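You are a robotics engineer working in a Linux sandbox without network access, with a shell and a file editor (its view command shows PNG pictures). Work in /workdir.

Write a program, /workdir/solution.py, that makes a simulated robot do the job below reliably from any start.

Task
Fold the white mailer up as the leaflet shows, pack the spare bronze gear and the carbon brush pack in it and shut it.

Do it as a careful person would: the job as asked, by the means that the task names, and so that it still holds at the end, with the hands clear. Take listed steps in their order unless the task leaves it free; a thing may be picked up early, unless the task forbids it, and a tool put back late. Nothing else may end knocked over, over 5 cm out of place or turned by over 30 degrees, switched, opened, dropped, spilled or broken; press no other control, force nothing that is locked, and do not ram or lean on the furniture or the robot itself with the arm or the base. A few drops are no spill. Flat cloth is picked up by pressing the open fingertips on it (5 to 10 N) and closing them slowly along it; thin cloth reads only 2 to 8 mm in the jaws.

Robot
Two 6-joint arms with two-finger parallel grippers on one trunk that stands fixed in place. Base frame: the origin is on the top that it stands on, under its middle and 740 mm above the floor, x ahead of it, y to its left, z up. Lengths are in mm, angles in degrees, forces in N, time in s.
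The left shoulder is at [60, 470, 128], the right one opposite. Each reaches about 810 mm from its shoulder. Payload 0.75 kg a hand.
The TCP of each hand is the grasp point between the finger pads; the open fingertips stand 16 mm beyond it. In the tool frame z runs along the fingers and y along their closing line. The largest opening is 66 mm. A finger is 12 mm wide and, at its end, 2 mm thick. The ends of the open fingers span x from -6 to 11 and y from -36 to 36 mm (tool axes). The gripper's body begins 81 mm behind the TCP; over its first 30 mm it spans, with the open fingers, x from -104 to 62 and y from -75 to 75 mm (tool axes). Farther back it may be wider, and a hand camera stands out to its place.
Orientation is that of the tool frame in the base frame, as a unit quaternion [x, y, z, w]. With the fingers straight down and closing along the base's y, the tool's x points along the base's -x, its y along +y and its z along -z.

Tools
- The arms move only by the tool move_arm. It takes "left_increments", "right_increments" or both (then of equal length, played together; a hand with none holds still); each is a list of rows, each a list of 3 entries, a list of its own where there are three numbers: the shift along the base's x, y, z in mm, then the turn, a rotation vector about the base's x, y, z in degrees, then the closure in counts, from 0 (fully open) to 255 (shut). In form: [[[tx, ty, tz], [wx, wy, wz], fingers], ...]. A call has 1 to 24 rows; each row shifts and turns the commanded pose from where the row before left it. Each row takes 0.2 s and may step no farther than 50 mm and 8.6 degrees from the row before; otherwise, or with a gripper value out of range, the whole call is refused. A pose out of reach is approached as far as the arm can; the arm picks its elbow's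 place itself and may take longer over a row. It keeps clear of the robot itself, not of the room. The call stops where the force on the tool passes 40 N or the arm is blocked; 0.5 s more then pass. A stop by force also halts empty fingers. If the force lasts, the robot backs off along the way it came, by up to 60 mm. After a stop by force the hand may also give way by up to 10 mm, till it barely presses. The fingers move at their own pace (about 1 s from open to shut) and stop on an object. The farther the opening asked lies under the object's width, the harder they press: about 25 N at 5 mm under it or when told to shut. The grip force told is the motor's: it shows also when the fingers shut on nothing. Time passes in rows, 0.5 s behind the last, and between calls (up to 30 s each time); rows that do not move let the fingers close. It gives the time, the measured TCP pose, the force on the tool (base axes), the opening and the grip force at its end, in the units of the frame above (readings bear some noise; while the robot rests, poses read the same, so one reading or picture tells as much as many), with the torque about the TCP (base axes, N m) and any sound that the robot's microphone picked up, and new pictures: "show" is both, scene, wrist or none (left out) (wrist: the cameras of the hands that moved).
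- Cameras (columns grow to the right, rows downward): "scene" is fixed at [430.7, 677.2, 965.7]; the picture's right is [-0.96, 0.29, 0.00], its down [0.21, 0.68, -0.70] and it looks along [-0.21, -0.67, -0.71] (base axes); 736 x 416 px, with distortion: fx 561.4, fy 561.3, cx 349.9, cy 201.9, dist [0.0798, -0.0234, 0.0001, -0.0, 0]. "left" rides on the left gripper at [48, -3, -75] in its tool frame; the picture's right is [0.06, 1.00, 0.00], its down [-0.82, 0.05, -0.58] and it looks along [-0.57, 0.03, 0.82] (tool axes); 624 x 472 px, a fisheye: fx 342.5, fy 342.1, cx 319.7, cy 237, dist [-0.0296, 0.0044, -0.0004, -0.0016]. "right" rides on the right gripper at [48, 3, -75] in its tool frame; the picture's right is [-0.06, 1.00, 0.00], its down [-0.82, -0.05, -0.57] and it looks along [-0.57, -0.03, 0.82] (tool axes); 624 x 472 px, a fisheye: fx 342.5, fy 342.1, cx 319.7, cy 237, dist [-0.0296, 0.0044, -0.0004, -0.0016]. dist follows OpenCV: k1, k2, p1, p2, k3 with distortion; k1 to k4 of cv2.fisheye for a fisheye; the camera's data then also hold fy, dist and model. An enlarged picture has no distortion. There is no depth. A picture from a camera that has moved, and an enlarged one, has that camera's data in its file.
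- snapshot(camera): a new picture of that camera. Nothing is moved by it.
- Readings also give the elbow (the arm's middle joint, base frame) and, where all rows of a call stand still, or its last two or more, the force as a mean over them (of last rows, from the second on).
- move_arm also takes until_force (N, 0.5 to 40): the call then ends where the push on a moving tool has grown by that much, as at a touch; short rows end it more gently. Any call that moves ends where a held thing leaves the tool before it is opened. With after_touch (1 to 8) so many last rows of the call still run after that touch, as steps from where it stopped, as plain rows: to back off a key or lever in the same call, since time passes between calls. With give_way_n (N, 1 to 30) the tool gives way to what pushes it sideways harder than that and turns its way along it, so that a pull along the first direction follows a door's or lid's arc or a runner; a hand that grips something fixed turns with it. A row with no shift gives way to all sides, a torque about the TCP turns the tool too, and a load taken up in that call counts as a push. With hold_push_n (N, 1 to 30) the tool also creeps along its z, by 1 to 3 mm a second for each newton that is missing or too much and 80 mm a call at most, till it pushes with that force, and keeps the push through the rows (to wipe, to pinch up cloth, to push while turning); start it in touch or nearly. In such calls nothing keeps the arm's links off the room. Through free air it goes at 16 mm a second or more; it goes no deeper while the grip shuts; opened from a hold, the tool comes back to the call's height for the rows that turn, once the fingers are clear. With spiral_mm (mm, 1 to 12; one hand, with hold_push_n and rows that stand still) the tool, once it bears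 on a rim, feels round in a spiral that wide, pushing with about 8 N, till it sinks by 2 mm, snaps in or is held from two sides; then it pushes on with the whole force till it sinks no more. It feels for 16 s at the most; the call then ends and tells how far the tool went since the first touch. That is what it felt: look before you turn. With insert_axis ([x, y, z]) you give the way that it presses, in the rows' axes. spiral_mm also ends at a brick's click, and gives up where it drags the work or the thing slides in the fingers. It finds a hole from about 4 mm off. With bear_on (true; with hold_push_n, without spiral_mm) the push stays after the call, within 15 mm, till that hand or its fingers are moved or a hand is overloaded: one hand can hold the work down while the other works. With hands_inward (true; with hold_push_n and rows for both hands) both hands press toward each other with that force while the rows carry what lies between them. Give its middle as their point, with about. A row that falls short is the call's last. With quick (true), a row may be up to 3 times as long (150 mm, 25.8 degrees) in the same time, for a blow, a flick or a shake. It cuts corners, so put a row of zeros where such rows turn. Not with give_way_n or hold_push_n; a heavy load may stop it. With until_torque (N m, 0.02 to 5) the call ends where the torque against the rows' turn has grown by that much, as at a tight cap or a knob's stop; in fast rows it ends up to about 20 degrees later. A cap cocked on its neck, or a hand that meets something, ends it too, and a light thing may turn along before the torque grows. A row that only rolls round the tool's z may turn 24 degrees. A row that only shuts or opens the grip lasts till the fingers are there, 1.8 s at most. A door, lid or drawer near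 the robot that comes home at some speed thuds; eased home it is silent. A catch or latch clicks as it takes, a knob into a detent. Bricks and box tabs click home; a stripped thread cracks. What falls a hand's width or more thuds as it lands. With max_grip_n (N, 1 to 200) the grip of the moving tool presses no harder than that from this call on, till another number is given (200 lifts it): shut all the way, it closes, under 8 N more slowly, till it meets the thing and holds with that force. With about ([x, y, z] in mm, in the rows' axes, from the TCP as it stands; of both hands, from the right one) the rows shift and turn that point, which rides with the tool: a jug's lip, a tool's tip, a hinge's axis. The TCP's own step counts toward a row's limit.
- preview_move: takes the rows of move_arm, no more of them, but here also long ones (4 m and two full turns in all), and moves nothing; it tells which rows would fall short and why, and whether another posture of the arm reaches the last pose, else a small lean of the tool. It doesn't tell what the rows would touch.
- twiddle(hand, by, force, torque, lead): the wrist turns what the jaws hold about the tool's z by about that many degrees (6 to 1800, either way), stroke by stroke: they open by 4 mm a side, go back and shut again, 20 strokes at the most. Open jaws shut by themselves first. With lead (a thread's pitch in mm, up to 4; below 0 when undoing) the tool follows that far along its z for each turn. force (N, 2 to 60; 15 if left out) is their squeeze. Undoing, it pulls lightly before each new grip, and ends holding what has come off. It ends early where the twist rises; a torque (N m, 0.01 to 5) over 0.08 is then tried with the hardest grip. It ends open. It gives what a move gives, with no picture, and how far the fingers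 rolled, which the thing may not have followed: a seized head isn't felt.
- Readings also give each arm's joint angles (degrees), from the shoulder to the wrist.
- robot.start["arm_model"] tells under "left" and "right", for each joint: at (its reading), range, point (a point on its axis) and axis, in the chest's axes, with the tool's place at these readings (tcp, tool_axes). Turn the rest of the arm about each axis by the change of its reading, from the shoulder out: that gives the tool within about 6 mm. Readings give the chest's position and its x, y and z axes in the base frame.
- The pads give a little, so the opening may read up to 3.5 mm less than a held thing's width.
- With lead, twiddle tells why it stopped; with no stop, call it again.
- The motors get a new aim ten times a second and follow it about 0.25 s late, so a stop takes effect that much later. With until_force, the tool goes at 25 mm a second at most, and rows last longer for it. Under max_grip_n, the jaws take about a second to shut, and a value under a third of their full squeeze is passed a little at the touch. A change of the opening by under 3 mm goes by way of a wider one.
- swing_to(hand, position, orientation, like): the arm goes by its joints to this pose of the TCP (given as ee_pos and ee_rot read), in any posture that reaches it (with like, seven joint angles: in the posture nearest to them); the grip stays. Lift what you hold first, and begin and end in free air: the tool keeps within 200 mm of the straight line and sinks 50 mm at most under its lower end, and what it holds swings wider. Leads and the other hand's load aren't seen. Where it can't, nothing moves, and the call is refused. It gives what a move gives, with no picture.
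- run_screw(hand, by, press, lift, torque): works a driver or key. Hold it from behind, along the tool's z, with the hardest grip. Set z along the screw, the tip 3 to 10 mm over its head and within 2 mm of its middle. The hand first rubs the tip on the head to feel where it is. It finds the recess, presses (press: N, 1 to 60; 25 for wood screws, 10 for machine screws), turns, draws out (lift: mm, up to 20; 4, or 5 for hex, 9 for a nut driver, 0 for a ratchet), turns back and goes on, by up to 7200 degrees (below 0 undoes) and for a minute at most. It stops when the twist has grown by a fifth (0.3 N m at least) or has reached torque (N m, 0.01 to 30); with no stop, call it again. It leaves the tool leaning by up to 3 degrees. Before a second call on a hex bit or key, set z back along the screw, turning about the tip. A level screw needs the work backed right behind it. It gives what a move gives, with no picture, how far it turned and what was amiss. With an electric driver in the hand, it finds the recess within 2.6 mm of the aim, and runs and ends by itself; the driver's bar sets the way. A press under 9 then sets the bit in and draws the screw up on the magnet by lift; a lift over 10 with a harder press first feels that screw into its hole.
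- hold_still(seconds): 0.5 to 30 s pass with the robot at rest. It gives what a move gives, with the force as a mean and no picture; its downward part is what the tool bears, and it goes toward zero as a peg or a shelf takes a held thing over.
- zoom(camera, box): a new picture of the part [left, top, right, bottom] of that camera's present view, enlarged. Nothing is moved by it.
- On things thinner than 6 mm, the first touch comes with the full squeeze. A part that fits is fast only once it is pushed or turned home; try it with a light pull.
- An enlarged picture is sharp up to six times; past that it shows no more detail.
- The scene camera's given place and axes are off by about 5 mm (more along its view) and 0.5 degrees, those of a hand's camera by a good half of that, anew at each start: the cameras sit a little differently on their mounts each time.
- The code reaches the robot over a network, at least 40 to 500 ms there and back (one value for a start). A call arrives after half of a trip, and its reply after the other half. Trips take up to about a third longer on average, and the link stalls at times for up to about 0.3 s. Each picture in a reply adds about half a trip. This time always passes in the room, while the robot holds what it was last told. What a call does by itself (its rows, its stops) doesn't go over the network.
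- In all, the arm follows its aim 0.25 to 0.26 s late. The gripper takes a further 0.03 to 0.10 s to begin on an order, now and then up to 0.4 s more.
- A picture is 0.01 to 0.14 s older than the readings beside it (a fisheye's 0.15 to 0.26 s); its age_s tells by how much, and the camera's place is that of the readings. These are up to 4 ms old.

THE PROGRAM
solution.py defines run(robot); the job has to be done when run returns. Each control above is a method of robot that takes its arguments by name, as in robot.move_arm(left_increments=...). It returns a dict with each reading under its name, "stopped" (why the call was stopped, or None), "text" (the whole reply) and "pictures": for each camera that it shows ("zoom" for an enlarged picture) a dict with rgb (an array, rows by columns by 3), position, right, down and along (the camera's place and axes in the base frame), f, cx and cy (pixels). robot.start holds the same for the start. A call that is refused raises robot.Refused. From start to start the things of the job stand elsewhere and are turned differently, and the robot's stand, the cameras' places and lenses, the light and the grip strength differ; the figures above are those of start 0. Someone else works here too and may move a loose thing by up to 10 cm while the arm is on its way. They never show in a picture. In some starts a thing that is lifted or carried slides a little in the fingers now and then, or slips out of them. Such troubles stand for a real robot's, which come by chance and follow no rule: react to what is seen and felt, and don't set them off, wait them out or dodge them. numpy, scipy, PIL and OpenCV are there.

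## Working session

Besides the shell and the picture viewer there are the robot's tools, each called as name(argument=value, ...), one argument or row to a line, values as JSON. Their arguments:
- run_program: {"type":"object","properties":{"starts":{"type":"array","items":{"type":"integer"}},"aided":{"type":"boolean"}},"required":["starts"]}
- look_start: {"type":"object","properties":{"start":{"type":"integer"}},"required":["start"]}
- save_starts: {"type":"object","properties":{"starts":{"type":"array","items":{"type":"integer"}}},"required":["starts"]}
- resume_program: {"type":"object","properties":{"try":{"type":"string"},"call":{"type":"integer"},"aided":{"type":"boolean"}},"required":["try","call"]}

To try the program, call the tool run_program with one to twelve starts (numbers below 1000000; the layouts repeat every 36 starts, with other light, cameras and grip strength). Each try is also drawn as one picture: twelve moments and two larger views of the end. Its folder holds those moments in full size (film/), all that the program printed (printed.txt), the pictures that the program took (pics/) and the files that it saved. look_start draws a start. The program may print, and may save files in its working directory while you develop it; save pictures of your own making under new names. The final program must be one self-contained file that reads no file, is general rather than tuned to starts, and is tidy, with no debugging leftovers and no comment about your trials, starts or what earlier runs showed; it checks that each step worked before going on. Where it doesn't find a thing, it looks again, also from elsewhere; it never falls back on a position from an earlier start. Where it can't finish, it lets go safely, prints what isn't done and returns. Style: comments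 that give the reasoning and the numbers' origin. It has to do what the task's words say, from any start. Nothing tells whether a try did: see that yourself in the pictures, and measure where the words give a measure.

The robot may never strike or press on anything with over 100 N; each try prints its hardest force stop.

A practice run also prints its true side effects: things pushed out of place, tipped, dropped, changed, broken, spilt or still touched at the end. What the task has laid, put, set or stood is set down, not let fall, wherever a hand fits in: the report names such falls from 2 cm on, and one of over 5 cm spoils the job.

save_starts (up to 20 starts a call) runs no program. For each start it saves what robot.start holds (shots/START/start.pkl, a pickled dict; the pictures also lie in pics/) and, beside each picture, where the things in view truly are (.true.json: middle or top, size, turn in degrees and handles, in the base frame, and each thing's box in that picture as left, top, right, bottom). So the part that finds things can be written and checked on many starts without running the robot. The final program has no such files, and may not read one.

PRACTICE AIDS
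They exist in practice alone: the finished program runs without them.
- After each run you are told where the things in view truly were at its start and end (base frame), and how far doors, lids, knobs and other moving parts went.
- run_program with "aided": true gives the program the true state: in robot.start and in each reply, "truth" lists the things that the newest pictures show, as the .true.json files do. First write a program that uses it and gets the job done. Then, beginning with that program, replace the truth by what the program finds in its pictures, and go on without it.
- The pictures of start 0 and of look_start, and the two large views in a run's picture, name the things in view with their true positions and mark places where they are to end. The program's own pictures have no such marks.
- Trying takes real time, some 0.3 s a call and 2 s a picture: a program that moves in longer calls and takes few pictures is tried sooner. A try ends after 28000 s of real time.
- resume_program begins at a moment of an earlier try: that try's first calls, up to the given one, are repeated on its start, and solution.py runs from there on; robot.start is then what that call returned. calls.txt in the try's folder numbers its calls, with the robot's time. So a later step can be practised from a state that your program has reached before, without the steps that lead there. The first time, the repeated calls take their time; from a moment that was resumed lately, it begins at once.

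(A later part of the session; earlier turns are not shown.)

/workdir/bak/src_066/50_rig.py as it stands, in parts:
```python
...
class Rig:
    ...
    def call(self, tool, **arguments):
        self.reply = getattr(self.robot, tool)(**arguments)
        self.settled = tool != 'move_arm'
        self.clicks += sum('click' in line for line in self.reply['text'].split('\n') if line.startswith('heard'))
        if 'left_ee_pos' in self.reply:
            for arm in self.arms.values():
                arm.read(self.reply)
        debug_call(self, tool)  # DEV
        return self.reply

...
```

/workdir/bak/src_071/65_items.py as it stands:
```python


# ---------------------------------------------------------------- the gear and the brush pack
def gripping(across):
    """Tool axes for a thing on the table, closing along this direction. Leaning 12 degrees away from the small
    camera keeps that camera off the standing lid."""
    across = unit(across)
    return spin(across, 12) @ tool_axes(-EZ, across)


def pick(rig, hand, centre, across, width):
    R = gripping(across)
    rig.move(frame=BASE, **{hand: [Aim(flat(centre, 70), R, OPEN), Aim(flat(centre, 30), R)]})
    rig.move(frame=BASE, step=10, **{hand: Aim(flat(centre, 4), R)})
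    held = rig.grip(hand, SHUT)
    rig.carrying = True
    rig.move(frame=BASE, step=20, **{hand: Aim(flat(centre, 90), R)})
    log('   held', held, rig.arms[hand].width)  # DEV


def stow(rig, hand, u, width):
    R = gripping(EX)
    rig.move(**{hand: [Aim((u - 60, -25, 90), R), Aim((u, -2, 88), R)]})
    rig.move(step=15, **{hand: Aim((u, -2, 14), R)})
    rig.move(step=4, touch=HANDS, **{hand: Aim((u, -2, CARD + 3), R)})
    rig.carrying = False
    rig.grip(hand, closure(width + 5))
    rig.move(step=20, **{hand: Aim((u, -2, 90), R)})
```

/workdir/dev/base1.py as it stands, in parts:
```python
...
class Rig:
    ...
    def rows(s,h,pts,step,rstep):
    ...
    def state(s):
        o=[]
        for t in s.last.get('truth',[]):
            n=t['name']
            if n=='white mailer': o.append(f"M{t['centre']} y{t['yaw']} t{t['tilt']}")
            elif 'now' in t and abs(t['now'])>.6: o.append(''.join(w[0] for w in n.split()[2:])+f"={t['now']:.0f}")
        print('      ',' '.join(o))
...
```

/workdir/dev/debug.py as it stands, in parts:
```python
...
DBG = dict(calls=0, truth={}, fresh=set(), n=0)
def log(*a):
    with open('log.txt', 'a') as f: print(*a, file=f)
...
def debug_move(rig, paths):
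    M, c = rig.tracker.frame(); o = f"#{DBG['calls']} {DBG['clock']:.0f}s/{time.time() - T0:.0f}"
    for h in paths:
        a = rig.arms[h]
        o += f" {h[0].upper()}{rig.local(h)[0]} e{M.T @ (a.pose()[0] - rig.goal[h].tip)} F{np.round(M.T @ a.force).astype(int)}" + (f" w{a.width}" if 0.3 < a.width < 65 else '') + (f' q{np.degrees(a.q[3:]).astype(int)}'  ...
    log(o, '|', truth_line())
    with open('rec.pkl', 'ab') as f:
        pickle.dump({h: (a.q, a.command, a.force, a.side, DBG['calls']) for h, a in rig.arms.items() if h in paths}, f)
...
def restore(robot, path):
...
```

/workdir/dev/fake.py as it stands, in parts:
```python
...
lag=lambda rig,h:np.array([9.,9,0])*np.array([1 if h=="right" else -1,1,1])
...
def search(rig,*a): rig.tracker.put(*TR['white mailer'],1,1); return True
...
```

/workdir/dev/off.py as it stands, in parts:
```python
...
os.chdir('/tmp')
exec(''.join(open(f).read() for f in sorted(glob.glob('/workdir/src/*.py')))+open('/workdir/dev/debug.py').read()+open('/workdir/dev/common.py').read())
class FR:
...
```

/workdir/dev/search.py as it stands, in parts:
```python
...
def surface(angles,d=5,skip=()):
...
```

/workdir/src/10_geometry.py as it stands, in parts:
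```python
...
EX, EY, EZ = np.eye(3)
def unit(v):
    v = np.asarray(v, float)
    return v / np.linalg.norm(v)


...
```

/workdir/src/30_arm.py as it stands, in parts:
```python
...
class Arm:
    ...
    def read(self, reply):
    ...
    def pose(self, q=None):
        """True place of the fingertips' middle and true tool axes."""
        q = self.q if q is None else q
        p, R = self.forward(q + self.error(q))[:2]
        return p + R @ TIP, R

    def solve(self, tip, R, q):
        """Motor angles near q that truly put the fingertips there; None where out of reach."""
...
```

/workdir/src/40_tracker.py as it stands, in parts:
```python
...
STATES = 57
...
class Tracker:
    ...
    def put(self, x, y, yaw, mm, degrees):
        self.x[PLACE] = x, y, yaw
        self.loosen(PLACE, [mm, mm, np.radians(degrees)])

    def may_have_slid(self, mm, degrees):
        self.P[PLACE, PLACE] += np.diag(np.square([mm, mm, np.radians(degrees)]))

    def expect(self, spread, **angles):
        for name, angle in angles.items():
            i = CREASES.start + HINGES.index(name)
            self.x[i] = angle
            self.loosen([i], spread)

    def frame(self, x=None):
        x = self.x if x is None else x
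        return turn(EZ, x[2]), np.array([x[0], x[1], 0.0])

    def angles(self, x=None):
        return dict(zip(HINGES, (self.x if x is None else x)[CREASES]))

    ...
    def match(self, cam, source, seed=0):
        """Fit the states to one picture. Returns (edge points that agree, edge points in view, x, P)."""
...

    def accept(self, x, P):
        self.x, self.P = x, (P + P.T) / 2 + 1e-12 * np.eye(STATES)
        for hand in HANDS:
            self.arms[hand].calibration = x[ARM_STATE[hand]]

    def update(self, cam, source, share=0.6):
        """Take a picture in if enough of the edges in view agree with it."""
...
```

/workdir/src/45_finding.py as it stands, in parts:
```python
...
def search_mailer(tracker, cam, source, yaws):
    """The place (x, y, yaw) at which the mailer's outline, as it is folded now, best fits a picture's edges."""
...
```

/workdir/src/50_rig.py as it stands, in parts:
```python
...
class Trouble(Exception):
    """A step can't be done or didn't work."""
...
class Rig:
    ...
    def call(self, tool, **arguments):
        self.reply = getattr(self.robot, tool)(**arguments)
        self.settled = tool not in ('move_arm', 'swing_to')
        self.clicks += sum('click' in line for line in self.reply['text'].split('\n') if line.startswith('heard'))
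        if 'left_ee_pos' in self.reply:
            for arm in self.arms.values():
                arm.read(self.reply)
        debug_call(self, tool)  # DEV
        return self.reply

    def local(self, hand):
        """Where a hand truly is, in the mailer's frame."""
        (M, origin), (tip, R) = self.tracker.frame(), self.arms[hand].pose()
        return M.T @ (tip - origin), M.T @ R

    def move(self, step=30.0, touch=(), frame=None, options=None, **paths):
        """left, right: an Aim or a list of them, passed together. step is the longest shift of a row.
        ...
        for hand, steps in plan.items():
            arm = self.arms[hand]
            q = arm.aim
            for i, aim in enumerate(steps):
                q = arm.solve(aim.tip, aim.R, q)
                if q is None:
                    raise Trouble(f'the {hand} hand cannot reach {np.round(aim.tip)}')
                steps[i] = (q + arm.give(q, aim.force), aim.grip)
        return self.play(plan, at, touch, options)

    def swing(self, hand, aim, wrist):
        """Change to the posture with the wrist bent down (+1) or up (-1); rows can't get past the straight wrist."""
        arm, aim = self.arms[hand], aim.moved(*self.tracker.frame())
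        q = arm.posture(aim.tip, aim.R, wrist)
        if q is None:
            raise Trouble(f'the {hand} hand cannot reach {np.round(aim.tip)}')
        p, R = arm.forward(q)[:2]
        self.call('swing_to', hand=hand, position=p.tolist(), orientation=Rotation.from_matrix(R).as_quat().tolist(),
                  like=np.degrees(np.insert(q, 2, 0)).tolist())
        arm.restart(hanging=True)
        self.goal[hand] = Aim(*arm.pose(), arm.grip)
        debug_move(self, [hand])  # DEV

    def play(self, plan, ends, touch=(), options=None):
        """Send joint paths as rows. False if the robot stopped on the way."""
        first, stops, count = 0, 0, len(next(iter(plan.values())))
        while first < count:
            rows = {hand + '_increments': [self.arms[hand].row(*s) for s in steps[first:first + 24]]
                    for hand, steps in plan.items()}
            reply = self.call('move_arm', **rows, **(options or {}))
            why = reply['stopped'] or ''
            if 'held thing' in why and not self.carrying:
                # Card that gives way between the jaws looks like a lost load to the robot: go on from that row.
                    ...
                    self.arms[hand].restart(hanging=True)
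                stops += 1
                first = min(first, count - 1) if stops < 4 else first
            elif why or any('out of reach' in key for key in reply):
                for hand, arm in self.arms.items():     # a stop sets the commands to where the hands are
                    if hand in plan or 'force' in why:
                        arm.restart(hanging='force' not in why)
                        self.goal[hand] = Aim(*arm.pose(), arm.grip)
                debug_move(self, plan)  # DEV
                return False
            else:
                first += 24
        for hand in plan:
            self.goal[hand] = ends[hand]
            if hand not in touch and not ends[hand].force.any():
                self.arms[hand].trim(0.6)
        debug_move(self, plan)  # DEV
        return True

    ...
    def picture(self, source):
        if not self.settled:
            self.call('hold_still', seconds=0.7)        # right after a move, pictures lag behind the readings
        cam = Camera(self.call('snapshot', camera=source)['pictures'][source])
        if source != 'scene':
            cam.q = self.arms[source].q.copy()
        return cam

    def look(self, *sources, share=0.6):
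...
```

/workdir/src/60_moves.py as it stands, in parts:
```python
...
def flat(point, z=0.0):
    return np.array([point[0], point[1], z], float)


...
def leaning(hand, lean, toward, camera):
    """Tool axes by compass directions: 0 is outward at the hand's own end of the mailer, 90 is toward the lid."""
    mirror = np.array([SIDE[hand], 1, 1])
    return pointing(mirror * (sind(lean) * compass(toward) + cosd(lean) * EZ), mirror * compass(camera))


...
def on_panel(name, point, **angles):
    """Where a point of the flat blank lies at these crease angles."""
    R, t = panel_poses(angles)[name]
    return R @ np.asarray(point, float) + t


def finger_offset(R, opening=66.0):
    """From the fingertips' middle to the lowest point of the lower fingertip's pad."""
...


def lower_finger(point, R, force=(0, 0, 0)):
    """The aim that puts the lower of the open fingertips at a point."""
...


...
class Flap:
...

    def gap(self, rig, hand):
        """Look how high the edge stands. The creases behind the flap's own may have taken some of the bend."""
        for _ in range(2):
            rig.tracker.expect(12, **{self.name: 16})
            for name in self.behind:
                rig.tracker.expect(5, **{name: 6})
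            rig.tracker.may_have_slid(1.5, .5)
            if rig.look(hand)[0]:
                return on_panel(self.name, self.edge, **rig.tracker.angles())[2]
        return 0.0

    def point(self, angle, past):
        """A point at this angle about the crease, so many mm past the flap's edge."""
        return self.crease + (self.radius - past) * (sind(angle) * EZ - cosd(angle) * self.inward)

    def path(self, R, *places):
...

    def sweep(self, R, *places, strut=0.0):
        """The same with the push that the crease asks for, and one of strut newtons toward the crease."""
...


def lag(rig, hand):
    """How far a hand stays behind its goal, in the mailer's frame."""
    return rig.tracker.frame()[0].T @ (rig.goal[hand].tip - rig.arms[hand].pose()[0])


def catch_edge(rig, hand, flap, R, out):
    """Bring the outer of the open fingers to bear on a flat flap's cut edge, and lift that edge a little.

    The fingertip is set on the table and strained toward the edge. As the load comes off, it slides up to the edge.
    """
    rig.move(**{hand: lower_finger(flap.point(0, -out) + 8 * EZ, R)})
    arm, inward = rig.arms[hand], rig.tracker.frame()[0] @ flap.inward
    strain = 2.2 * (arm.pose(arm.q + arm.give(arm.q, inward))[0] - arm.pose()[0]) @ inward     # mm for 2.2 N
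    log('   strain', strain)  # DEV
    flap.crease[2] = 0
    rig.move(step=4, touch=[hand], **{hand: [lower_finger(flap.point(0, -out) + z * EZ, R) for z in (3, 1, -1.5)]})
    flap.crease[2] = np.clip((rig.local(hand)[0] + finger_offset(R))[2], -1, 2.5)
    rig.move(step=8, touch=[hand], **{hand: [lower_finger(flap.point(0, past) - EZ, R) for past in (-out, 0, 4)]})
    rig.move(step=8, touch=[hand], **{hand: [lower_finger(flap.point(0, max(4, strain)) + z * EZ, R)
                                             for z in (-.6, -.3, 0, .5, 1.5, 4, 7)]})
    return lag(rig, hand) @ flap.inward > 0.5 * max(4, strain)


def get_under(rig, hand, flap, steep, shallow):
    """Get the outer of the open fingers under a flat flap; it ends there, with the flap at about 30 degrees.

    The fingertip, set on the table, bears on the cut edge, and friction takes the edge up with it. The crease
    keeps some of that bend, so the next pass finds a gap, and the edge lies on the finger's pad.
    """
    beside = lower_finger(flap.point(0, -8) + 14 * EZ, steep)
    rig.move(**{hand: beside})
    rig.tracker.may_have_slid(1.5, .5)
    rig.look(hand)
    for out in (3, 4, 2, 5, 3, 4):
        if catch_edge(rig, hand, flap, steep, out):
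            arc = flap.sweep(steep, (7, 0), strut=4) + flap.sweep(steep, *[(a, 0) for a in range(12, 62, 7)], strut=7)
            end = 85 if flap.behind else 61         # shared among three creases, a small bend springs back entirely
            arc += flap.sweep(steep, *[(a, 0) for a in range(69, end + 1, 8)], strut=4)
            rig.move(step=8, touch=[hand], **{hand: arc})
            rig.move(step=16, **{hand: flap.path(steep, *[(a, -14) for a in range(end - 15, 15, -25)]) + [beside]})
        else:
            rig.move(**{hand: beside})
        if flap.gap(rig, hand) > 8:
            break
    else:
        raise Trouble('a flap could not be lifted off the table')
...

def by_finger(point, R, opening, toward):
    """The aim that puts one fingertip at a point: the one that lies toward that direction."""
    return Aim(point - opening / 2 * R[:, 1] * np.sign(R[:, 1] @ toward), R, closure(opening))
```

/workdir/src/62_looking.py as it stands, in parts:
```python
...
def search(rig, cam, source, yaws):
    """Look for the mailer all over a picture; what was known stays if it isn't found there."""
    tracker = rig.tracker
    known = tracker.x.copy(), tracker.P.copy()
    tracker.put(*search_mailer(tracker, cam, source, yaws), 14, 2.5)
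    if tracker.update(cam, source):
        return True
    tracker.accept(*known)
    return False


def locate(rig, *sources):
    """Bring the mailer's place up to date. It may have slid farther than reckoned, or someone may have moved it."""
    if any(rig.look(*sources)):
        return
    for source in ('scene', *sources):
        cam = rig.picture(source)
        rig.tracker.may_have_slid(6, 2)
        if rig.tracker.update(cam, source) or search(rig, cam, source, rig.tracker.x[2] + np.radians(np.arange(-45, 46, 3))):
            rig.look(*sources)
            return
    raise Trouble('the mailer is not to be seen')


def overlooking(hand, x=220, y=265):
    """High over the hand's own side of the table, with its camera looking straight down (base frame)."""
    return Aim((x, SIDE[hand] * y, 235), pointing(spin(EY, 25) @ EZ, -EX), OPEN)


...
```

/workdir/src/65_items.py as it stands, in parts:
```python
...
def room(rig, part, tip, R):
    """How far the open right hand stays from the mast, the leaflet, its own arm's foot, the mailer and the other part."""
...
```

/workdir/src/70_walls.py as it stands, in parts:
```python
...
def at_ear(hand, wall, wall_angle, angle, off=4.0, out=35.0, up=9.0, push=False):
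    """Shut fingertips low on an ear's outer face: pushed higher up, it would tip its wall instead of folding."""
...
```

```bash
cd /workdir; nproc; cat > dev/dp.py <<'EOF'
# exec after off, clear, search. dp(rig,hand,stages) -> hand tilts with the best least clearance; stages = [(tip, [angles...], skip, width)]
import itertools
def dp(rig,hand,stages,leans,tows,cams,jump=(8,15,25),fscale=2,cap=18,q5=.3):
    G=np.array(list(itertools.product(leans,tows,cams)),float); M,o=rig.tracker.frame(); C=[];W=[]
    for tip,angs,skip,w in stages:
        S=[surface(dict(rig.tracker.angles(),**a),skip=skip,d=6) for a in angs]; names=sum((s[1] for s in S),[]); tree=cKDTree(np.vstack([s[0] for s in S]))
        r=[room(rig,tree,names,tip,leaning(hand,*g),w,fscale=fscale) for g in G]; c=np.array([min(x[0],cap) for x in r])
        for i in np.where(c>5)[0]:
            q=rig.arms[hand].solve(M@tip+o,M@leaning(hand,*G[i]),rig.arms[hand].aim)
            if q is None or q[4]<q5: c[i]=-9
        C.append(c); W.append([x[1] for x in r])
    D=np.abs(G[:,None]-G[None]); ok=(D<=jump).all(2); step=(D/jump).sum(2)*.05+np.where(ok,0,1e6)
    cost=lambda c: np.exp(-c/3)*100
    T=cost(C[0]); B=[]
    for c in C[1:]:
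        A=T[:,None]+step; B.append(A.argmin(0)); T=A.min(0)+cost(c)
    i=T.argmin(); path=[i]
    for b in B[::-1]: i=b[i]; path.append(i)
    for k,i in enumerate(path[::-1]): print(stages[k][1][0],G[i],round(C[k][i]),W[k][i])
EOF
cat > /tmp/e1.py <<'EOF'
for f in ('off','clear','search','dp'): exec(open(f'/workdir/dev/{f}.py').read())
rig=restore(FR(13),'/workdir/runs/073_start49/ck_raise_walls.pkl')
import sys
hand='right'; wall=sys.argv[1]; ear=wall+' ear-'
st=[]
flatp=('floor','outer+','outer-','top+','top-','inner+','inner-')
for a,off,up in [(-8 if wall=='back' else -25,34 if wall=='back' else 22,14)]+[(a,4,9) for a in (0,20,40,60,80,100,120,135,150)+((164,) if wall=='front' else ())]:
    tip=at_ear(hand,wall,77,a,off=off,up=up).tip; tip[2]=max(tip[2],8)
    if wall=='back': angs=[{ear:a,'back':74,'wing-':0,'front ear-':-15},{ear:a,'back':81,'wing-':20,'front ear-':-31}]
    else: angs=[{ear:a,'back':68,'wing-':0,'back ear-':78,'front':70},{ear:a,'back':76,'wing-':20,'back ear-':88,'front':80}]
    st.append((tip,angs,(ear,)+flatp,0))
dp(rig,hand,st,range(28,53,6),range(-60,16,15),range(-30,121,15))
EOF
(time python3 /tmp/e1.py back) > /tmp/b.txt 2>&1 & python3 /tmp/e1.py front > /tmp/f.txt 2>&1; wait; cat /tmp/b.txt /tmp/f.txt
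```

```text
2
{'back ear-': -8, 'back': 74, 'wing-': 0, 'front ear-': -15} [ 46. -15.  30.] 13 d405-w-
{'back ear-': 0, 'back': 74, 'wing-': 0, 'front ear-': -15} [ 46. -15.  15.] 18 rail-w-
{'back ear-': 20, 'back': 74, 'wing-': 0, 'front ear-': -15} [ 46. -30.  15.] 18 rail-w-
{'back ear-': 40, 'back': 74, 'wing-': 0, 'front ear-': -15} [ 46. -45.  30.] 16 rail-w-
{'back ear-': 60, 'back': 74, 'wing-': 0, 'front ear-': -15} [ 46. -45.  45.] 18 rail-w-
{'back ear-': 80, 'back': 74, 'wing-': 0, 'front ear-': -15} [ 40. -45.  60.] 18 d405-fe-
{'back ear-': 100, 'back': 74, 'wing-': 0, 'front ear-': -15} [ 34. -60.  60.] 18 rail-fe-
{'back ear-': 120, 'back': 74, 'wing-': 0, 'front ear-': -15} [ 34. -60.  75.] 18 cam-w-
{'back ear-': 135, 'back': 74, 'wing-': 0, 'front ear-': -15} [ 34. -60.  75.] 15 cam-w-
{'back ear-': 150, 'back': 74, 'wing-': 0, 'front ear-': -15} [ 40. -60.  75.] 11 d405-front

real	0m11.314s
user	0m11.177s
sys	0m0.040s
{'front ear-': -25, 'back': 68, 'wing-': 0, 'back ear-': 78, 'front': 70} [ 28. -15. 105.] 18 fp-front
{'front ear-': 0, 'back': 68, 'wing-': 0, 'back ear-': 78, 'front': 70} [ 28. -15. 105.] 18 fm-table
{'front ear-': 20, 'back': 68, 'wing-': 0, 'back ear-': 78, 'front': 70} [ 28. -15. 105.] 18 rail-table
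{'front ear-': 40, 'back': 68, 'wing-': 0, 'back ear-': 78, 'front': 70} [ 28. -15. 105.] 18 cam-w-
{'front ear-': 60, 'back': 68, 'wing-': 0, 'back ear-': 78, 'front': 70} [ 28. -15. 105.] 18 cam-w-
{'front ear-': 80, 'back': 68, 'wing-': 0, 'back ear-': 78, 'front': 70} [ 28. -15. 105.] 18 cam-w-
{'front ear-': 100, 'back': 68, 'wing-': 0, 'back ear-': 78, 'front': 70} [ 28. -15. 105.] 18 cam-w-
{'front ear-': 120, 'back': 68, 'wing-': 0, 'back ear-': 78, 'front': 70} [ 28. -15. 105.] 18 fp-front
{'front ear-': 135, 'back': 68, 'wing-': 0, 'back ear-': 78, 'front': 70} [ 28.   0. 105.] 18 cam-w-
{'front ear-': 150, 'back': 68, 'wing-': 0, 'back ear-': 78, 'front': 70} [ 28.  15. 105.] 15 cam-w-
{'front ear-': 164, 'back': 68, 'wing-': 0, 'back ear-': 78, 'front': 70} [28. 15. 90.] 10 fm-front
```

```bash
cd /workdir; cat src/65_items.py; grep -n -B4 -A6 "out of reach" runs/073_start41/log.txt | cut -c1-200 | head -30
```

```text
# ---------------------------------------------------------------- the gear and the brush pack
# The hand's outermost points, from the fingertips' middle: cameras, rail, fingers, wrist (tool axes).
HAND_POINTS = np.array([(62, 0, -85), (-110, 0, -110), (0, 76, -87), (0, -76, -87), (0, 55, -45), (0, -55, -45),
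                        (0, 38, -5), (0, -38, -5), (0, 0, -200)], float)
GRIP_HEIGHT, CARRY_HEIGHT = 6.0, 32.0       # of the fingertips; carried low, a part that slips has no way to fall
PARKING = ((250, -335), (165, -320), (255, -425), (60, -300), (-10, -300))      # beside the work, before the right arm


def gripping(across):
    """Tool axes for a thing on the table, closing along this direction. Leaning 12 degrees away from the small
    camera keeps that camera off the standing lid."""
    across = unit(across)
    return spin(across, 12) @ tool_axes(-EZ, across)


def mailer_points(tracker, x=None):
    M, origin = tracker.frame(x)
    return np.vstack([np.c_[CUT_EDGES[name][::3, :2], np.zeros(len(CUT_EDGES[name][::3]))] @ (M @ R).T + M @ t + origin
                      for name, (R, t) in panel_poses(tracker.angles(x)).items()])


def room(rig, part, tip, R):
    """How far the open right hand stays from the mast, the leaflet, its own arm's foot, the mailer and the other part."""
    p = tip + HAND_POINTS @ R.T
    card = mailer_points(rig.tracker)
    gaps = [np.hypot(p[:, 0], p[:, 1]) - np.where(p[:, 2] < 110, 50, 30),
            np.maximum(p[:, 0] + 45 + .4 * p[:, 2], np.abs(p[:, 1]) - 260),
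            np.linalg.norm((p - rig.arms['right'].points[0])[:, :2], axis=1) - 75,
            np.linalg.norm(p[:, None] - card[card[:, 2] > 10], axis=2).ravel()]
    gaps += [np.linalg.norm(p - flat(place, 8), axis=1) - 28 for name, place in rig.places.items() if name != part.name]
    return np.concatenate(gaps).min()


def heading(rig, aim):
    """The way the right hand's camera points, counted from the way to its shoulder; the wrist can't pass 175."""
    to_shoulder = rig.arms['right'].points[0] - aim.tip
    return np.angle((aim.R[:2, 0] @ [1, 1j]) / (to_shoulder[:2] @ [1, 1j]))


def travel(rig, aim, step=30.0):
    """Take the upright right hand to an aim of the base frame, turning the way round that its wrist allows."""
    now, middle = rig.goal['right'], rig.goal['right'].toward(aim, .5)
    middle.R = turn(EZ, (heading(rig, now) + heading(rig, aim)) / 2 - heading(rig, middle)) @ middle.R
    return rig.move(step, frame=BASE, right=[middle, aim])


def best_grip(rig, part, tip, ways):
    """Of these closing directions, the tool axes with the most room and the least twist of the wrist."""
    def merit(R):
        twist = abs(np.degrees(heading(rig, Aim(tip, R))))
        if twist > 150 or rig.arms['right'].posture(tip, R, 1) is None:
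            return -1e3
        return min(room(rig, part, tip, R), 25) - twist / 30
    return max((gripping(compass(way)) for way in ways), key=merit)


def seek(rig, part):
    """Look for a part from above, from more than one place: the fingers hide some of each view."""
    rig.places.pop(part.name, None)
    lift(rig, 235, 'right')
    for x, y in ((220, 265), (130, 220), (290, 330), (290, 120)):
        travel(rig, overlooking('right', x, y))
        note_parts(rig, rig.picture('right'), 'right')
        if part.name in rig.places:
            return
    note_parts(rig, rig.picture('scene'), 'scene')
    if part.name not in rig.places:
        raise Trouble(f'the {part.name} is not to be seen')


def pick(rig, part, lengthwise=False):
    """Take a part up. It is looked at again from just above, as someone may have moved it meanwhile."""
    for _ in range(8):
        if part.name not in rig.places:
            seek(rig, part)
        place = rig.places.pop(part.name)
        tip, yaw, width = flat(place, GRIP_HEIGHT), np.degrees(place[2]), part.width
        R = best_grip(rig, part, tip, (yaw + 90, yaw - 90) if part is PACK else range(0, 360, 20))
        if part is PACK and lengthwise and room(rig, part, tip, R) < 8:
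            R, width = best_grip(rig, part, tip, (yaw, yaw + 180)), 51
        travel(rig, Aim(flat(place, 75), R, OPEN))
        note_parts(rig, rig.picture('right'), 'right')
        seen = rig.places.get(part.name)
        if seen is None or np.linalg.norm((seen - place)[:2]) > 15 or abs(np.sin(seen[2] - place[2])) > .3:
            continue
        R = turn(EZ, np.arctan(np.tan(seen[2] - place[2]))) @ R
        rig.move(frame=BASE, right=Aim(flat(seen, 32), R))
        if rig.move(frame=BASE, step=8, right=Aim(flat(seen, GRIP_HEIGHT), R)) and abs(rig.grip('right', SHUT) - width) < 6:
            rig.carrying = width
            if rig.move(frame=BASE, step=12, right=Aim(flat(seen, CARRY_HEIGHT), R)) and holds(rig):
                del rig.places[part.name]
                return
        rig.carrying = False
        rig.grip('right', OPEN)
        lift(rig, 75, 'right')
    raise Trouble(f'the {part.name} could not be picked up')


def holds(rig):
    return abs(rig.arms['right'].width - rig.carrying) < 8


def set_down(rig, part, height, opening):
    """Lower what the right hand carries until it stands on something at this height, and let go."""
    goal = rig.goal['right']
    rig.move(frame=BASE, step=15, right=Aim(flat(goal.tip, height + GRIP_HEIGHT + 10), goal.R))
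    rig.move(frame=BASE, step=4, touch=HANDS, right=Aim(flat(goal.tip, height + GRIP_HEIGHT - 1), goal.R))
    rig.carrying = False
    rig.grip('right', closure(opening))


def clear_away(rig, places):
    """Put the parts aside that lie where the blank will pass, on its way through these places (x, y, yaw)."""
    x, swept = rig.tracker.x.copy(), []
    for a, b in zip([x[PLACE].copy()] + places, places):
        for t in np.linspace(0, 1, 6):
            x[PLACE] = a + t * (np.array(b) - a)
            swept.append(mailer_points(rig.tracker, x)[:, :2])

    def in_the_way(place):          # 30 mm for the part, 40 for a slanting finger; the hand must later turn clear of the lid
        return np.linalg.norm(np.vstack(swept) - place[:2], axis=1).min() < 70 or place[1] > -260

    rig.move(frame=BASE, left=overlooking('left'), right=overlooking('right'))
    note_parts(rig, rig.picture('right'), 'right')
    for part in PARTS:
        if part.name not in rig.places:
            seek(rig, part)
    for part in PARTS * 3:
        if part.name not in rig.places:
            seek(rig, part)
        if not in_the_way(rig.places[part.name]):
            continue
        pick(rig, part, lengthwise=True)
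        spot = next(np.array(p, float) for p in PARKING if not in_the_way(p)
                    and all(np.linalg.norm(other[:2] - p) > 80 for other in rig.places.values()))
        R = best_grip(rig, part, flat(spot, GRIP_HEIGHT), range(0, 360, 20))
        if travel(rig, Aim(flat(spot, CARRY_HEIGHT), R), 22) and holds(rig):
            rig.places[part.name] = np.array([*spot, (np.arctan2(R[1, 1], R[0, 1]) + np.pi / 2 * (rig.carrying < 44)) * (part is PACK)])
            set_down(rig, part, 0, 66)
        rig.carrying = False
        lift(rig, 75, 'right')
        rig.grip('right', OPEN)


def in_box(rig, part):
    if part.name not in rig.places:
        return False
    M, origin = rig.tracker.frame()
    return np.all(np.abs(M.T @ (flat(rig.places[part.name]) - origin)) < (70, 45, 1))


def pack(rig, part):
    """Set a part down in its half of the box, and see that it lies there."""
    R, beside = gripping(EX), (-235, -25)
    for _ in range(4):
        pick(rig, part)
        there = travel(rig, Aim(flat(beside, CARRY_HEIGHT), R).moved(*rig.tracker.frame()), 22)
        if there and rig.move(step=22, right=[Aim((-170, -25, 60), R), Aim((-125, -25, 92), R), Aim((-60, -25, 92), R),
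                                              Aim((part.berth, -2, 90), R)]) and holds(rig):
            set_down(rig, part, CARD, part.width + 9)
        rig.carrying = False
        lift(rig, 92, 'right')
        rig.move(right=Aim((0, -25, 100), R, OPEN))
        note_parts(rig, rig.picture('right'), 'right')
        rig.move(right=Aim(flat(beside, 100), R))
        if in_box(rig, part):
            return
    raise Trouble(f'the {part.name} could not be put into the box')
61-#65 see zoom | 
62-== checkpoint get_ready call 65 106s M(221,126) y103 
63-## raising the front and back wall
64-#66 110s/188 L[170.4  20.3  16.8] e[ 0.4  0.3 -1.2] F[ 1 -1  4] R[-170.1   18.4   18.1] e[-0.1 -1.6  0.1] F[-8  7  2] | 
65:   ! left hand out of reach, approached as far as the arm can: row 4 (row 4: the arm would meet the robot's body; short by 4.0 mm and 1.0 degrees)
66-#67 112s/191 L[169.3  21.    5.2] e[0. 0. 0.] F[-1  1  5] R[-171.6   22.2    1.6] e[0. 0. 0.] F[0 0 9] | 
67:   ! left hand out of reach, approached as far as the arm can: row 1 (row 1: the arm would meet the robot's body; short by 8.0 mm and 1.0 degrees)
68-#68 113s/193 L[169.5  21.    5. ] e[0. 0. 0.] F[0 1 6] R[-171.6   22.2    1.3] e[0. 0. 0.] F[-4  4 19] | 
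69-#69 115s/195 L[171.6  20.7  27.6] e[ 2.2 -0.3 -2.4] F[ 0 -1 -6] R[-181.5   28.8    8.7] e[ -9.8   6.6 -21.3] F[ 1 -2 -7] | M(220,122,2) y103 t0
70-#70 116s/198 L[139.6 -33.  108.5] e[ 0.9 -0.4 -1.5] F[ 4  4 -3] R[-197.5   47.9  100.6] e[-5.1  2.8 -9.4] F[ 8 -9 -3] | 
71-#72 match left 225/230 ok (219.1,123.2) y102.6 sd[1.3 1. ]  | 
72-#73 match right 263/263 ok (218.7,123.1) y102.6 sd[1. 1.]  | 
73-#74 122s/207 L[172.6  20.5  19.1] e[2.6 0.5 1.1] F[ 0 -1  5] R[-170.7   20.5   14.1] e[-0.7  0.5 -3.9] F[-7  6  1] | 
```

```bash
cd /workdir; ls runs/073_start49/pics | tail -22 | tr '\n' ' '; cat > /tmp/e2.py <<'EOF'
for f in ('off',): exec(open(f'/workdir/dev/{f}.py').read())
import time
rig=restore(FR(13),'/workdir/runs/073_start49/ck_ears_right.pkl')
rig.robot.start=rig.robot.start
P=sorted(glob.glob('/workdir/runs/073_start49/pics/*'))
print([p.split('/')[-1] for p in P if p.endswith('png')][-14:])
EOF
python3 /tmp/e2.py; cat dev/fake.py | head -70; cat dev/sum.py
```

```text
259_scene.json 259_scene.png 260_left.json 260_left.png 261_right.json 261_right.png 262_zoom.json 262_zoom.png 263_zoom.json 263_zoom.png 269_right.json 269_right.png 277_right.json 277_right.png 278_right.json 278_right.png 285_right.json 285_right.png 286_right.json 286_right.png 293_right.json 293_right.png ['240_zoom.png', '257_left.png', '258_right.png', '259_scene.png', '260_left.png', '261_right.png', '262_zoom.png', '263_zoom.png', '269_right.png', '277_right.png', '278_right.png', '285_right.png', '286_right.png', '293_right.png']
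# kinematic stand-in for the robot + clearance report.  usage: python3 dev/fake.py  (runs /workdir/solution.py)
import os,sys,pickle
os.chdir('/tmp'); open('log.txt','w').close()
exec(open('/workdir/solution.py').read())
from scipy.spatial import cKDTree
def boxpts(lo,hi,d=7):
    g=[np.linspace(a,b,max(2,int((b-a)/d)+1)) for a,b in zip(lo,hi)]
    P=np.stack(np.meshgrid(*g),-1).reshape(-1,3); return P[((P==lo)|(P==hi)).any(1)]
def finger(w,s):
    P=[]
    for b in np.r_[0:20:2.5,20:80:5]:
        yi=w/2+.087*b; yo=w/2+np.interp(b,[0,50,80],[1.5,21,25]); x0,x1=np.interp(b,[0,65],[-3,-25]),np.interp(b,[0,65],[8,30])
        P+=[(x,s*y,14.5-b) for x in np.linspace(x0,x1,4) for y in (yi,yo)]
    return np.array(P)
BODY=dict(rail=boxpts((-20,-76,-102),(20,76,-72)),cam=boxpts((35,-15,-95),(62,15,-70)),d405=boxpts((-110,-22,-130),(-55,22,-85)),wrist=boxpts((-35,-35,-215),(35,35,-102),12))
def cloud(arm,q,w):
    tip,R=arm.pose(q); p=tip-R@TIP
    parts={k:p+v@R.T for k,v in dict(BODY,fp=finger(w,1),fm=finger(w,-1)).items()}
    return parts
def paneldist(P,name,pose):
    R,t=pose; L=(P-t)@R; out=PANELS[name][3].astype(np.float32); dz=np.abs(L[:,2]-1.5)-1.5
    best=99
    for i in np.where(dz<8)[0]:
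        d=-cv2.pointPolygonTest(out,(float(L[i,0]),float(L[i,1])),True)
        best=min(best,np.hypot(max(d,0),max(dz[i],0)) if (d>0 or dz[i]>0) else max(d,dz[i]))
    return best
class Fake:
    class Refused(Exception): pass
    def __init__(s): s.start=pickle.load(open(f'/workdir/shots/{int(sys.argv[1]) if len(sys.argv)>1 else 32}/start.pkl','rb')); s.start['truth']=[]
T=[0]; seen=set()
_row=Arm.row
def row(self,q,grip):
    self.trace=getattr(self,'trace',[])+[(q,grip)]; return _row(self,q,grip)
Arm.row=row
def call(rig,tool,**kw):
    DBG['calls']+=1; DBG['clock']=T[0]
    if tool=='move_arm':
        n=max(len(getattr(a,'trace',[])) for a in rig.arms.values()); T[0]+=.2*n+.9; worst={}
        M,o=rig.tracker.frame(); poses={k:(M@R,M@t+o) for k,(R,t) in panel_poses(rig.tracker.angles()).items()}
        def note(k,d,lim):
            if d<lim: worst[k]=min(worst.get(k,99),d)
        for i in range(n):
            C={}
            for h,a in rig.arms.items():
                tr=getattr(a,'trace',[]); q,g=tr[i] if tr else (a.q,a.grip)
                if tr:
                    note(h[0]+' jointstep',-np.degrees(abs(q-a.q).max()),-16); note(h[0]+' J5',abs(np.degrees(q[4])),10)
                    note(h[0]+' J3',np.degrees(q[2]),25)
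                a.q=q; a.width=66*(1-g/255); C[h]=cloud(a,q,a.width)
                for k,P in C[h].items():
                    if not tr and i: continue
                    if k[0]!='f': note(f'{h[0]} {k}-table',P[:,2].min(),20)
                    note(f'{h[0]} {k}-mast',(np.hypot(P[:,0],P[:,1])-np.where(P[:,2]<70,45,25)).min(),15)
                    note(f'{h[0]} {k}-leaf',np.maximum(P[:,0]+50+.4*P[:,2],np.abs(P[:,1])-230).min(),5)
                    note(f'{h[0]} {k}-base',np.maximum(np.hypot(P[:,0]-60,np.abs(P[:,1])-470)-62,P[:,2]-180).min(),10)
                    if k[0]!='f' or os.environ.get('FING'):
                        for nm in PANELS: note(f'{h[0]} {k}-{abbr(nm)}',paneldist(P,nm,poses[nm]),6 if k[0]!='f' else 1)
            note('hands',cKDTree(np.vstack(list(C['left'].values()))).query(np.vstack(list(C['right'].values())))[0].min(),20)
        for a in rig.arms.values(): a.trace=[]
        if worst: print(f"#{DBG['calls']} {DBG.get('stage','')}",', '.join(f'{k} {v:.0f}' for k,v in worst.items()))
    elif tool=='swing_to': rig.arms[kw['hand']].q=np.radians(np.array(kw['like'])[JOINTS]); T[0]+=4
    else: T[0]+=.5
    rig.reply={'stopped':None,'text':''}; return rig.reply
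Arm.give=lambda s,q,f:np.zeros(6); Rig.call=call; Arm.trim=lambda s,g:None
Rig.look=lambda rig,*s,**k:[rig.call('snapshot') is not None for _ in s]
lag=lambda rig,h:np.array([9.,9,0])*np.array([1 if h=="right" else -1,1,1])
def see(rig,*a,**k):
    for _ in a or [0]: rig.call('snapshot')
def checkpoint(rig,name): print('==',name,round(T[0]),'s') if len(name)>1 and not os.environ.get('Q') else 0
A=lambda n:80
# summary of a group of runs: python3 dev/sum.py [number] [all]
import glob,sys,re,os
n=sys.argv[1] if len(sys.argv)>1 else sorted(glob.glob('/workdir/runs/*'))[-1].split('/')[-1][:3]
for d in sorted(glob.glob(f'/workdir/runs/{n}_*')):
    L=open(d+'/log.txt').read().split('\n') if os.path.exists(d+'/log.txt') else []; o=[]; prev={}; call=0
    for l in L:
        m=re.match(r'#(\d+)',l)
        if m: call=m.group(1)
        if l.startswith('== checkpoint'):
            w=l.split(); cur=dict(x.split('=') for x in w[5:] if '=' in x)
            if len(w[2])>3:
                ch=' '.join(f'{k}={v}' for k,v in cur.items() if abs(float(v)-float(prev.get(k,0)))>4); prev=cur
                o.append(f'[{w[2][:9]} c{w[4]} {ch}]')
        elif 'BAD' in l: o.append(f'B{call}')
        elif 'force on the tool passed' in l: o.append(f'STOP{call}:'+re.search(r'at (\d+) N',l).group(1))
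        elif 'held thing' in l: o.append(f'h{call}')
        elif 'heard' in l: o.append(l.split('heard:')[1].strip()[:8]+f'@{call}')
        elif l.startswith('   !'): o.append(f'!{call}:'+l[5:45])
        elif l.startswith(('Trouble','NOTE')) or 'Error' in l or 'Refused' in l: o.append(f'<<{call} {l[:110]}>>')
    print(os.path.basename(d),' '.join(o))
```

```bash
cd /workdir; cp -r src bak/src_073; python3 - <<'EOF'
import re
def sub(f,a,b,n=1):
    s=open('src/'+f).read(); assert s.count(a)>=1,(f,a); open('src/'+f,'w').write(s.replace(a,b) if n==0 else s.replace(a,b,n))
# --- rig: stops raise
sub('50_rig.py','''"""Send joint paths as rows. False if the robot stopped on the way."""''','''"""Send joint paths as rows. A stop on the way is Trouble: it also takes the load off a holding hand."""''')
sub('50_rig.py','''                debug_move(self, plan)  # DEV
                return False
''','''                debug_move(self, plan)  # DEV
                raise Trouble(why or 'a pose was out of reach')
''')
sub('50_rig.py','''        debug_move(self, plan)  # DEV
        return True
''','''        debug_move(self, plan)  # DEV
''')
sub('50_rig.py','        return self.play(plan, at, touch, options)','        self.play(plan, at, touch, options)')
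sub('50_rig.py','''            cam.q = self.arms[source].q.copy()
''','''            cam.q = self.arms[source].q.copy()
        debug_picture(self, cam, source)  # DEV
''')
s=open('src/50_rig.py').read()
a=s.index('    def swing(self'); b=s.index('    def play(self'); s=s[:a]+s[b:]
s=s.replace("tool not in ('move_arm', 'swing_to')","tool != 'move_arm'")
open('src/50_rig.py','w').write(s)
# --- catching
s=open('src/60_moves.py').read()
a=s.index('    def gap(self'); b=s.index('    def point(self')
s=s[:a]+'''    def gap(self, rig, hand):
        """Look how high the edge stands. The creases behind the flap's own may have taken some of the bend."""
        for name in self.behind:
            rig.tracker.expect(5, **{name: 4})
        rig.tracker.may_have_slid(1.5, .5)
        locate(rig, hand, doubts=[any_angle(self.name, 0, 60, 15)])
        return on_panel(self.name, self.edge, **rig.tracker.angles())[2]

'''+s[b:]
a=s.index('def lag(rig'); b=s.index('def by_finger(')
s=s[:a]+'''def catch_edge(rig, hand, flap, R, out):
    """Bring the outer of the open fingers to bear on a flat flap's cut edge, and lift that edge a little.

    The fingertip is set on the table and strained toward the edge. As the load comes off, it slides up to the edge.
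    """
    rig.move(**{hand: lower_finger(flap.point(0, -out) + 8 * EZ, R)})
    flap.crease[2] = 0
    rig.move(step=4, touch=[hand], **{hand: [lower_finger(flap.point(0, -out) + z * EZ, R) for z in (3, 1, -1.5)]})
    flap.crease[2] = np.clip((rig.local(hand)[0] + finger_offset(R))[2], -1, 2.5)
    rig.move(step=8, touch=[hand], **{hand: [lower_finger(flap.point(0, past) - EZ, R) for past in (-out, 0, 4)]})
    arm, heights = rig.arms[hand], (-.6, -.3, 0, .5, 1.5, 4, 7)
    swing = rig.tracker.frame()[0].T @ unit(np.cross(EZ, arm.pose()[0] - arm.points[0]))
    if abs(swing @ flap.inward) > 0.75:
        # The waist joint is soft (5 mm a newton), and a longer shift would scrape along the edge: push by force.
        at, push = flat(rig.local(hand)[0] + finger_offset(R), flap.crease[2]), 5 * np.sign(swing @ flap.inward) * swing
        path = [lower_finger(at - EZ, R, push * share) for share in (.4, .7)] + [lower_finger(at + z * EZ, R, push) for z in heights]
    else:
        path = [lower_finger(flap.point(0, 4.5) + z * EZ, R) for z in heights]
    rig.move(step=8, touch=[hand], **{hand: path})


def get_under(rig, hand, flap, steep, shallow):
    """Get the outer of the open fingers under a flat flap; it ends there, with the flap at about 30 degrees.

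    The fingertip, set on the table, bears on the cut edge, and friction takes the edge up with it. The crease
    keeps some of that bend, so the next pass finds a gap, and the edge lies on the finger's pad.
    """
    beside = lower_finger(flap.point(0, -8) + 14 * EZ, steep)
    rig.move(**{hand: beside})
    for out in (3, 4, 2, 5, 3, None):
        if flap.gap(rig, hand) > 6.5:
            break
        if out is None:
            raise Trouble('a flap could not be lifted off the table')
        catch_edge(rig, hand, flap, steep, out)
        arc = flap.sweep(steep, (7, 0), strut=4) + flap.sweep(steep, *[(a, 0) for a in range(12, 62, 7)], strut=7)
        end = 85 if flap.behind else 61             # shared among three creases, a small bend springs back entirely
        arc += flap.sweep(steep, *[(a, 0) for a in range(69, end + 1, 8)], strut=4)
        rig.move(step=8, touch=[hand], **{hand: arc})
        rig.move(step=16, **{hand: flap.path(steep, *[(a, -14) for a in range(end - 15, 15, -25)]) + [beside]})
    rig.move(step=14, **{hand: flap.path(shallow, (5, -9))})
    rig.move(step=7, touch=[hand], **{hand: flap.path(shallow, (4, 0), (5, 7)) + flap.sweep(shallow, (14, 8), (24, 8), (32, 8))})


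'''+s[b:]
open('src/60_moves.py','w').write(s)
# --- looking
s=open('src/62_looking.py').read()
a=s.index('def locate(rig'); b=s.index('def overlooking(')
s=s[:a]+'''def any_angle(name, low, high, step=20):
    return [{name: angle} for angle in range(low, high + 1, step)]


def read_creases(tracker, cams, doubts):
    """Take pictures in, after trying which of each doubt's guesses they bear out best. False if none of them fits."""
    for guesses in doubts:
        known, merits = tracker.state(), []
        guesses = [{name: tracker.angles()[name] for name in guesses[0]}] + guesses
        for guess in guesses:
            tracker.expect(7, **guess)
            fits = [tracker.match(cam, source) for source, cam in cams.items()]
            merits.append(sum(1.5 * agree - 0.5 * in_view for agree, in_view, _, _ in fits))
            tracker.accept(*known)
        merits[0] += 4                      # a crease that is out of sight stays as expected
        tracker.expect(7, **guesses[np.argmax(merits)])
        log('   doubt', *guesses[0], [int(g[k]) for g in guesses for k in list(g)[:1]], np.round(np.array(merits) - max(merits)).astype(int))  # DEV
    return any([tracker.update(cam, source) for source, cam in cams.items()])


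def locate(rig, *sources, doubts=()):
    """Bring the mailer's place and creases up to date. It may have slid far, or someone may have moved it."""
    tracker, cams = rig.tracker, {source: rig.picture(source) for source in sources}
    known = tracker.state()
    debug_state(rig)  # DEV
    if read_creases(tracker, cams, doubts):
        return
    for source in ('scene', *sources):
        tracker.accept(*known)
        cam = cams.get(source) or rig.picture(source)
        place = search_mailer(tracker, cam, source, tracker.x[2] + np.radians(np.arange(-45, 46, 3)))
        if np.linalg.norm(place[:2] - tracker.x[:2]) < 170:
            tracker.put(*place, 8, 2.5)
            tracker.update(cam, source, 0.4)
            if read_creases(tracker, cams, doubts):
                return
    tracker.accept(*known)
    raise Trouble('the mailer is not to be seen')


'''+s[b:]
s=s.replace('known = tracker.x.copy(), tracker.P.copy()','known = tracker.state()')
open('src/62_looking.py','w').write(s)
sub('40_tracker.py','''    def accept(self, x, P):
        self.x, self.P = x, (P + P.T) / 2 + 1e-12 * np.eye(STATES)''','''    def state(self):
        return self.x.copy(), self.P.copy()

    def accept(self, x, P):
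        self.x, self.P = x.copy(), (P + P.T) / 2 + 1e-12 * np.eye(STATES)''')
s=open('dev/debug.py').read()
s=s.replace('def checkpoint(','''def debug_picture(rig, cam, source):
    if source != 'scene': np.save(f"q{DBG['calls']:03d}.npy", cam.q)
def debug_state(rig):
    pickle.dump(rig.tracker.state(), open(f"x{DBG['calls']:03d}.pkl", 'wb'))
def checkpoint(''',1)
open('dev/debug.py','w').write(s)
EOF
sed -n 1,95p src/45_finding.py; sed -n 70,120p dev/fake.py
```

```text
# ---------------------------------------------------------------- finding things anywhere on the table
GRID = 4.0
TABLE = np.stack(np.meshgrid(np.arange(-280, 600, GRID), np.arange(-560, 560, GRID), 0, indexing='ij'), -1)[:, :, 0]


def project(points, cam, pose):
    """Pixel places; what lies behind the camera goes outside the picture."""
    return np.where(((points - pose[0]) @ pose[1][:, 2] > 20)[..., None], cam.project(points, pose), -1e3)


def search_mailer(tracker, cam, source, yaws):
    """The place (x, y, yaw) at which the mailer's outline, as it is folded now, best fits a picture's edges."""
    pose = tracker.camera_pose(cam, source)
    px = project(TABLE + CARD * EZ, cam, pose)
    light, clear = (sample(image, px) for image in edge_images(cam.rgb))
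    slope = np.stack(np.gradient(light), -1) * (cv2.erode(clear, np.ones((3, 3))) > .99)[..., None]
    slope = cv2.GaussianBlur(slope / np.maximum(np.linalg.norm(slope, axis=-1, keepdims=True), .1), (0, 0), 1)
    best, x, half = (-1, None), tracker.x.copy(), 80
    for x[2] in yaws:
        points, _, normals, _, darkens = tracker.edges(x, pose[0])
        shadow = pose[0] + (points - pose[0]) * (pose[0][2] - CARD) / (pose[0][2] - points[:, 2:])
        cell = np.rint((shadow[:, :2] - x[:2]) / GRID).astype(int) + half
        used = darkens & (np.abs(cell - half) <= half).all(1)
        kernel = np.zeros((2, 2 * half + 1, 2 * half + 1), np.float32)
        kernel[:, cell[used, 0], cell[used, 1]] = -normals[used, :2].T
        score = sum(cv2.filter2D(slope[..., i], -1, kernel[i], borderType=cv2.BORDER_CONSTANT) for i in range(2))
        cell = np.unravel_index(score.argmax(), score.shape)
        if score[cell] > best[0]:
            best = score[cell], (*TABLE[cell][:2], x[2])
    log('   search', source, np.round(best[0]), np.array(best[1]) * [1, 1, 57.3])  # DEV
    return best[1]


def yellowness(rgb):
    """1 where a picture is clearly yellower than the wooden top, or glares as bronze does; 0 on the top itself."""
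    red, green, blue = np.moveaxis(np.log(cv2.GaussianBlur(rgb.astype(np.float32), (0, 0), .7) + 10), -1, 0)
    yellow = (red + green) / 2 - blue
    wood = (yellow > .15) & (yellow < .8) & (red > green) & (red > np.log(90))
    if wood.mean() < .02:
        return np.zeros_like(red)
    top = np.median(yellow[wood])
    glare = np.clip(green - np.percentile(green[wood], 90) - .08, 0, 1) * (yellow > .6 * top)
    return np.clip((yellow - top - .1) / .25 + glare / .15, 0, 1)


class Part:
    """A thing to be packed: its outline from above, its height, the width it is gripped by, its place in the box."""

    def __init__(self, name, outline, height, width, yaws, berth):
        self.name, self.outline = name, outline_samples(np.array(outline, float), gap=3)
        self.height, self.width, self.yaws, self.berth = height, width, np.radians(yaws), berth

    def fit(self, cam, pose, like, place):
        """The place (x, y, yaw) near this one where the silhouette stands out most, and by how much (0 to 1)."""
        place, yaws = np.array([place[0], place[1], 0.0]), self.yaws
        for count, mm, off in ((4, 3.0, 5), (3, 1.0, 2.5)):
            shifts = mm * np.arange(-count, count + 1)
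            tries = place + np.stack(np.meshgrid(shifts, shifts, yaws), -1).reshape(-1, 3)
            turns = np.exp(1j * tries[:, 2:])
            at = tries[:, :1] + 1j * tries[:, 1:2] + turns * (self.outline[:, :2] @ [1, 1j])
            out = turns * (self.outline[:, 2:] @ [1, 1j])
            z = self.height * (((pose[0][:2] @ [1, 1j] - at) / out).real < 0)     # the near side shows its foot
            inner, outer = (sample(like, project(np.stack([p.real, p.imag, z], -1), cam, pose))
                            for p in (at - off * out, at + off * out))
            score = (inner - outer).mean(1)
            place, yaws = tries[score.argmax()], (yaws - yaws.mean()) / 12
        return place, score.max()


# Sizes were measured on rectified pictures (mm).
GEAR = Part('gear', [23 * np.array([cosd(a), sind(a)]) for a in range(0, 360, 15)], 16, 46, [0], 27)
PACK = Part('brush pack', [(26, 18), (-26, 18), (-26, -18), (26, -18)], 17, 35, range(0, 180, 10), -27)
PARTS = (GEAR, PACK)


def spot_parts(tracker, cam, source):
    """name -> (place, score) of the parts that a picture shows. A blob is the part whose shape fits it better."""
    pose, like = tracker.camera_pose(cam, source), yellowness(cam.rgb)
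    px = project(TABLE + 10 * EZ, cam, pose)
    radius = GRID * np.hypot(*np.indices((25, 25)) - 12)
    core, ring = radius < 19, (radius > 39) & (radius < 48)
    blobs = cv2.filter2D(sample(like, px), -1, core / core.sum() - 2.5 * ring / ring.sum()) * (TABLE[..., 0] < 440)
    found = {}
    for _ in range(6):
        cell = np.unravel_index(blobs.argmax(), blobs.shape)
        if blobs[cell] < .4:
            break
        blobs[np.linalg.norm(TABLE - TABLE[cell], axis=-1) < 40] = 0
        place, score, name = max((part.fit(cam, pose, like, TABLE[cell]) + (part.name,) for part in PARTS), key=lambda f: f[1])
        if score > found.get(name, (None, .47))[1]:         # a yellow stripe on the floor scores about 0.4
            found[name] = place, score
    log('   spot', source, *[f'{n} {p[0] * [1, 1, 57.3]} {p[1]:.2f}' for n, p in found.items()])  # DEV
    return found
A=lambda n:80
Flap.gap=lambda s,r,h:20
import json,glob
TR={}
for f in glob.glob(f'/workdir/shots/{int(sys.argv[1]) if len(sys.argv)>1 else 32}/pics/*.true.json'):
    for t in json.load(open(f))['things']: TR[t['name']]=np.array([*t.get('centre',(0,0))[:2],np.radians(t.get('yaw',0))])
TP={'gear':TR.get('spare bronze gear',np.array([180.,-180,0]))*[1,1,0],'brush pack':TR.get('carbon brush pack',np.array([60.,-180,0]))}
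Rig.picture=lambda rig,s:rig.call('snapshot')
def search(rig,*a): rig.tracker.put(*TR['white mailer'],1,1); return True
Tracker.see_fingers=Tracker.update=lambda *a,**k:True
def spot_parts(*a): return {k:(v.copy(),1) for k,v in TP.items()}
_sd=set_down
def set_down(rig,part,h,o):
    _sd(rig,part,h,o); g=rig.goal['right']; TP[part.name]=np.array([*g.tip[:2],np.arctan2(g.R[1,1],g.R[0,1])+np.pi/2 if part is PACK else 0]); print('  set',part.name,np.round(g.tip))
holds=lambda r:True
_g=Rig.grip; GW=type("G",(),{"__getitem__":lambda s,i:sys._getframe(2).f_locals.get("width",6)})()
def grip(rig,h,c,*a,**k):
    _g(rig,h,c,*a,**k); return (GW[0] if rig.goal[h].tip[2]<10 else 6)
Rig.grip=grip
_l=Hem.latch
def latch(self):
    m=self.move
    def mv(*a,**k): m(*a,**k); self.rig.clicks=1
    self.move=mv; _l(self)
Hem.latch=latch
run(Fake()); print('time',round(T[0])); 
l=open('log.txt').read()
if 'Traceback' in l or 'Trouble' in l or 'Error' in l: print(l[l.index('Traceback'):][-400:])
```

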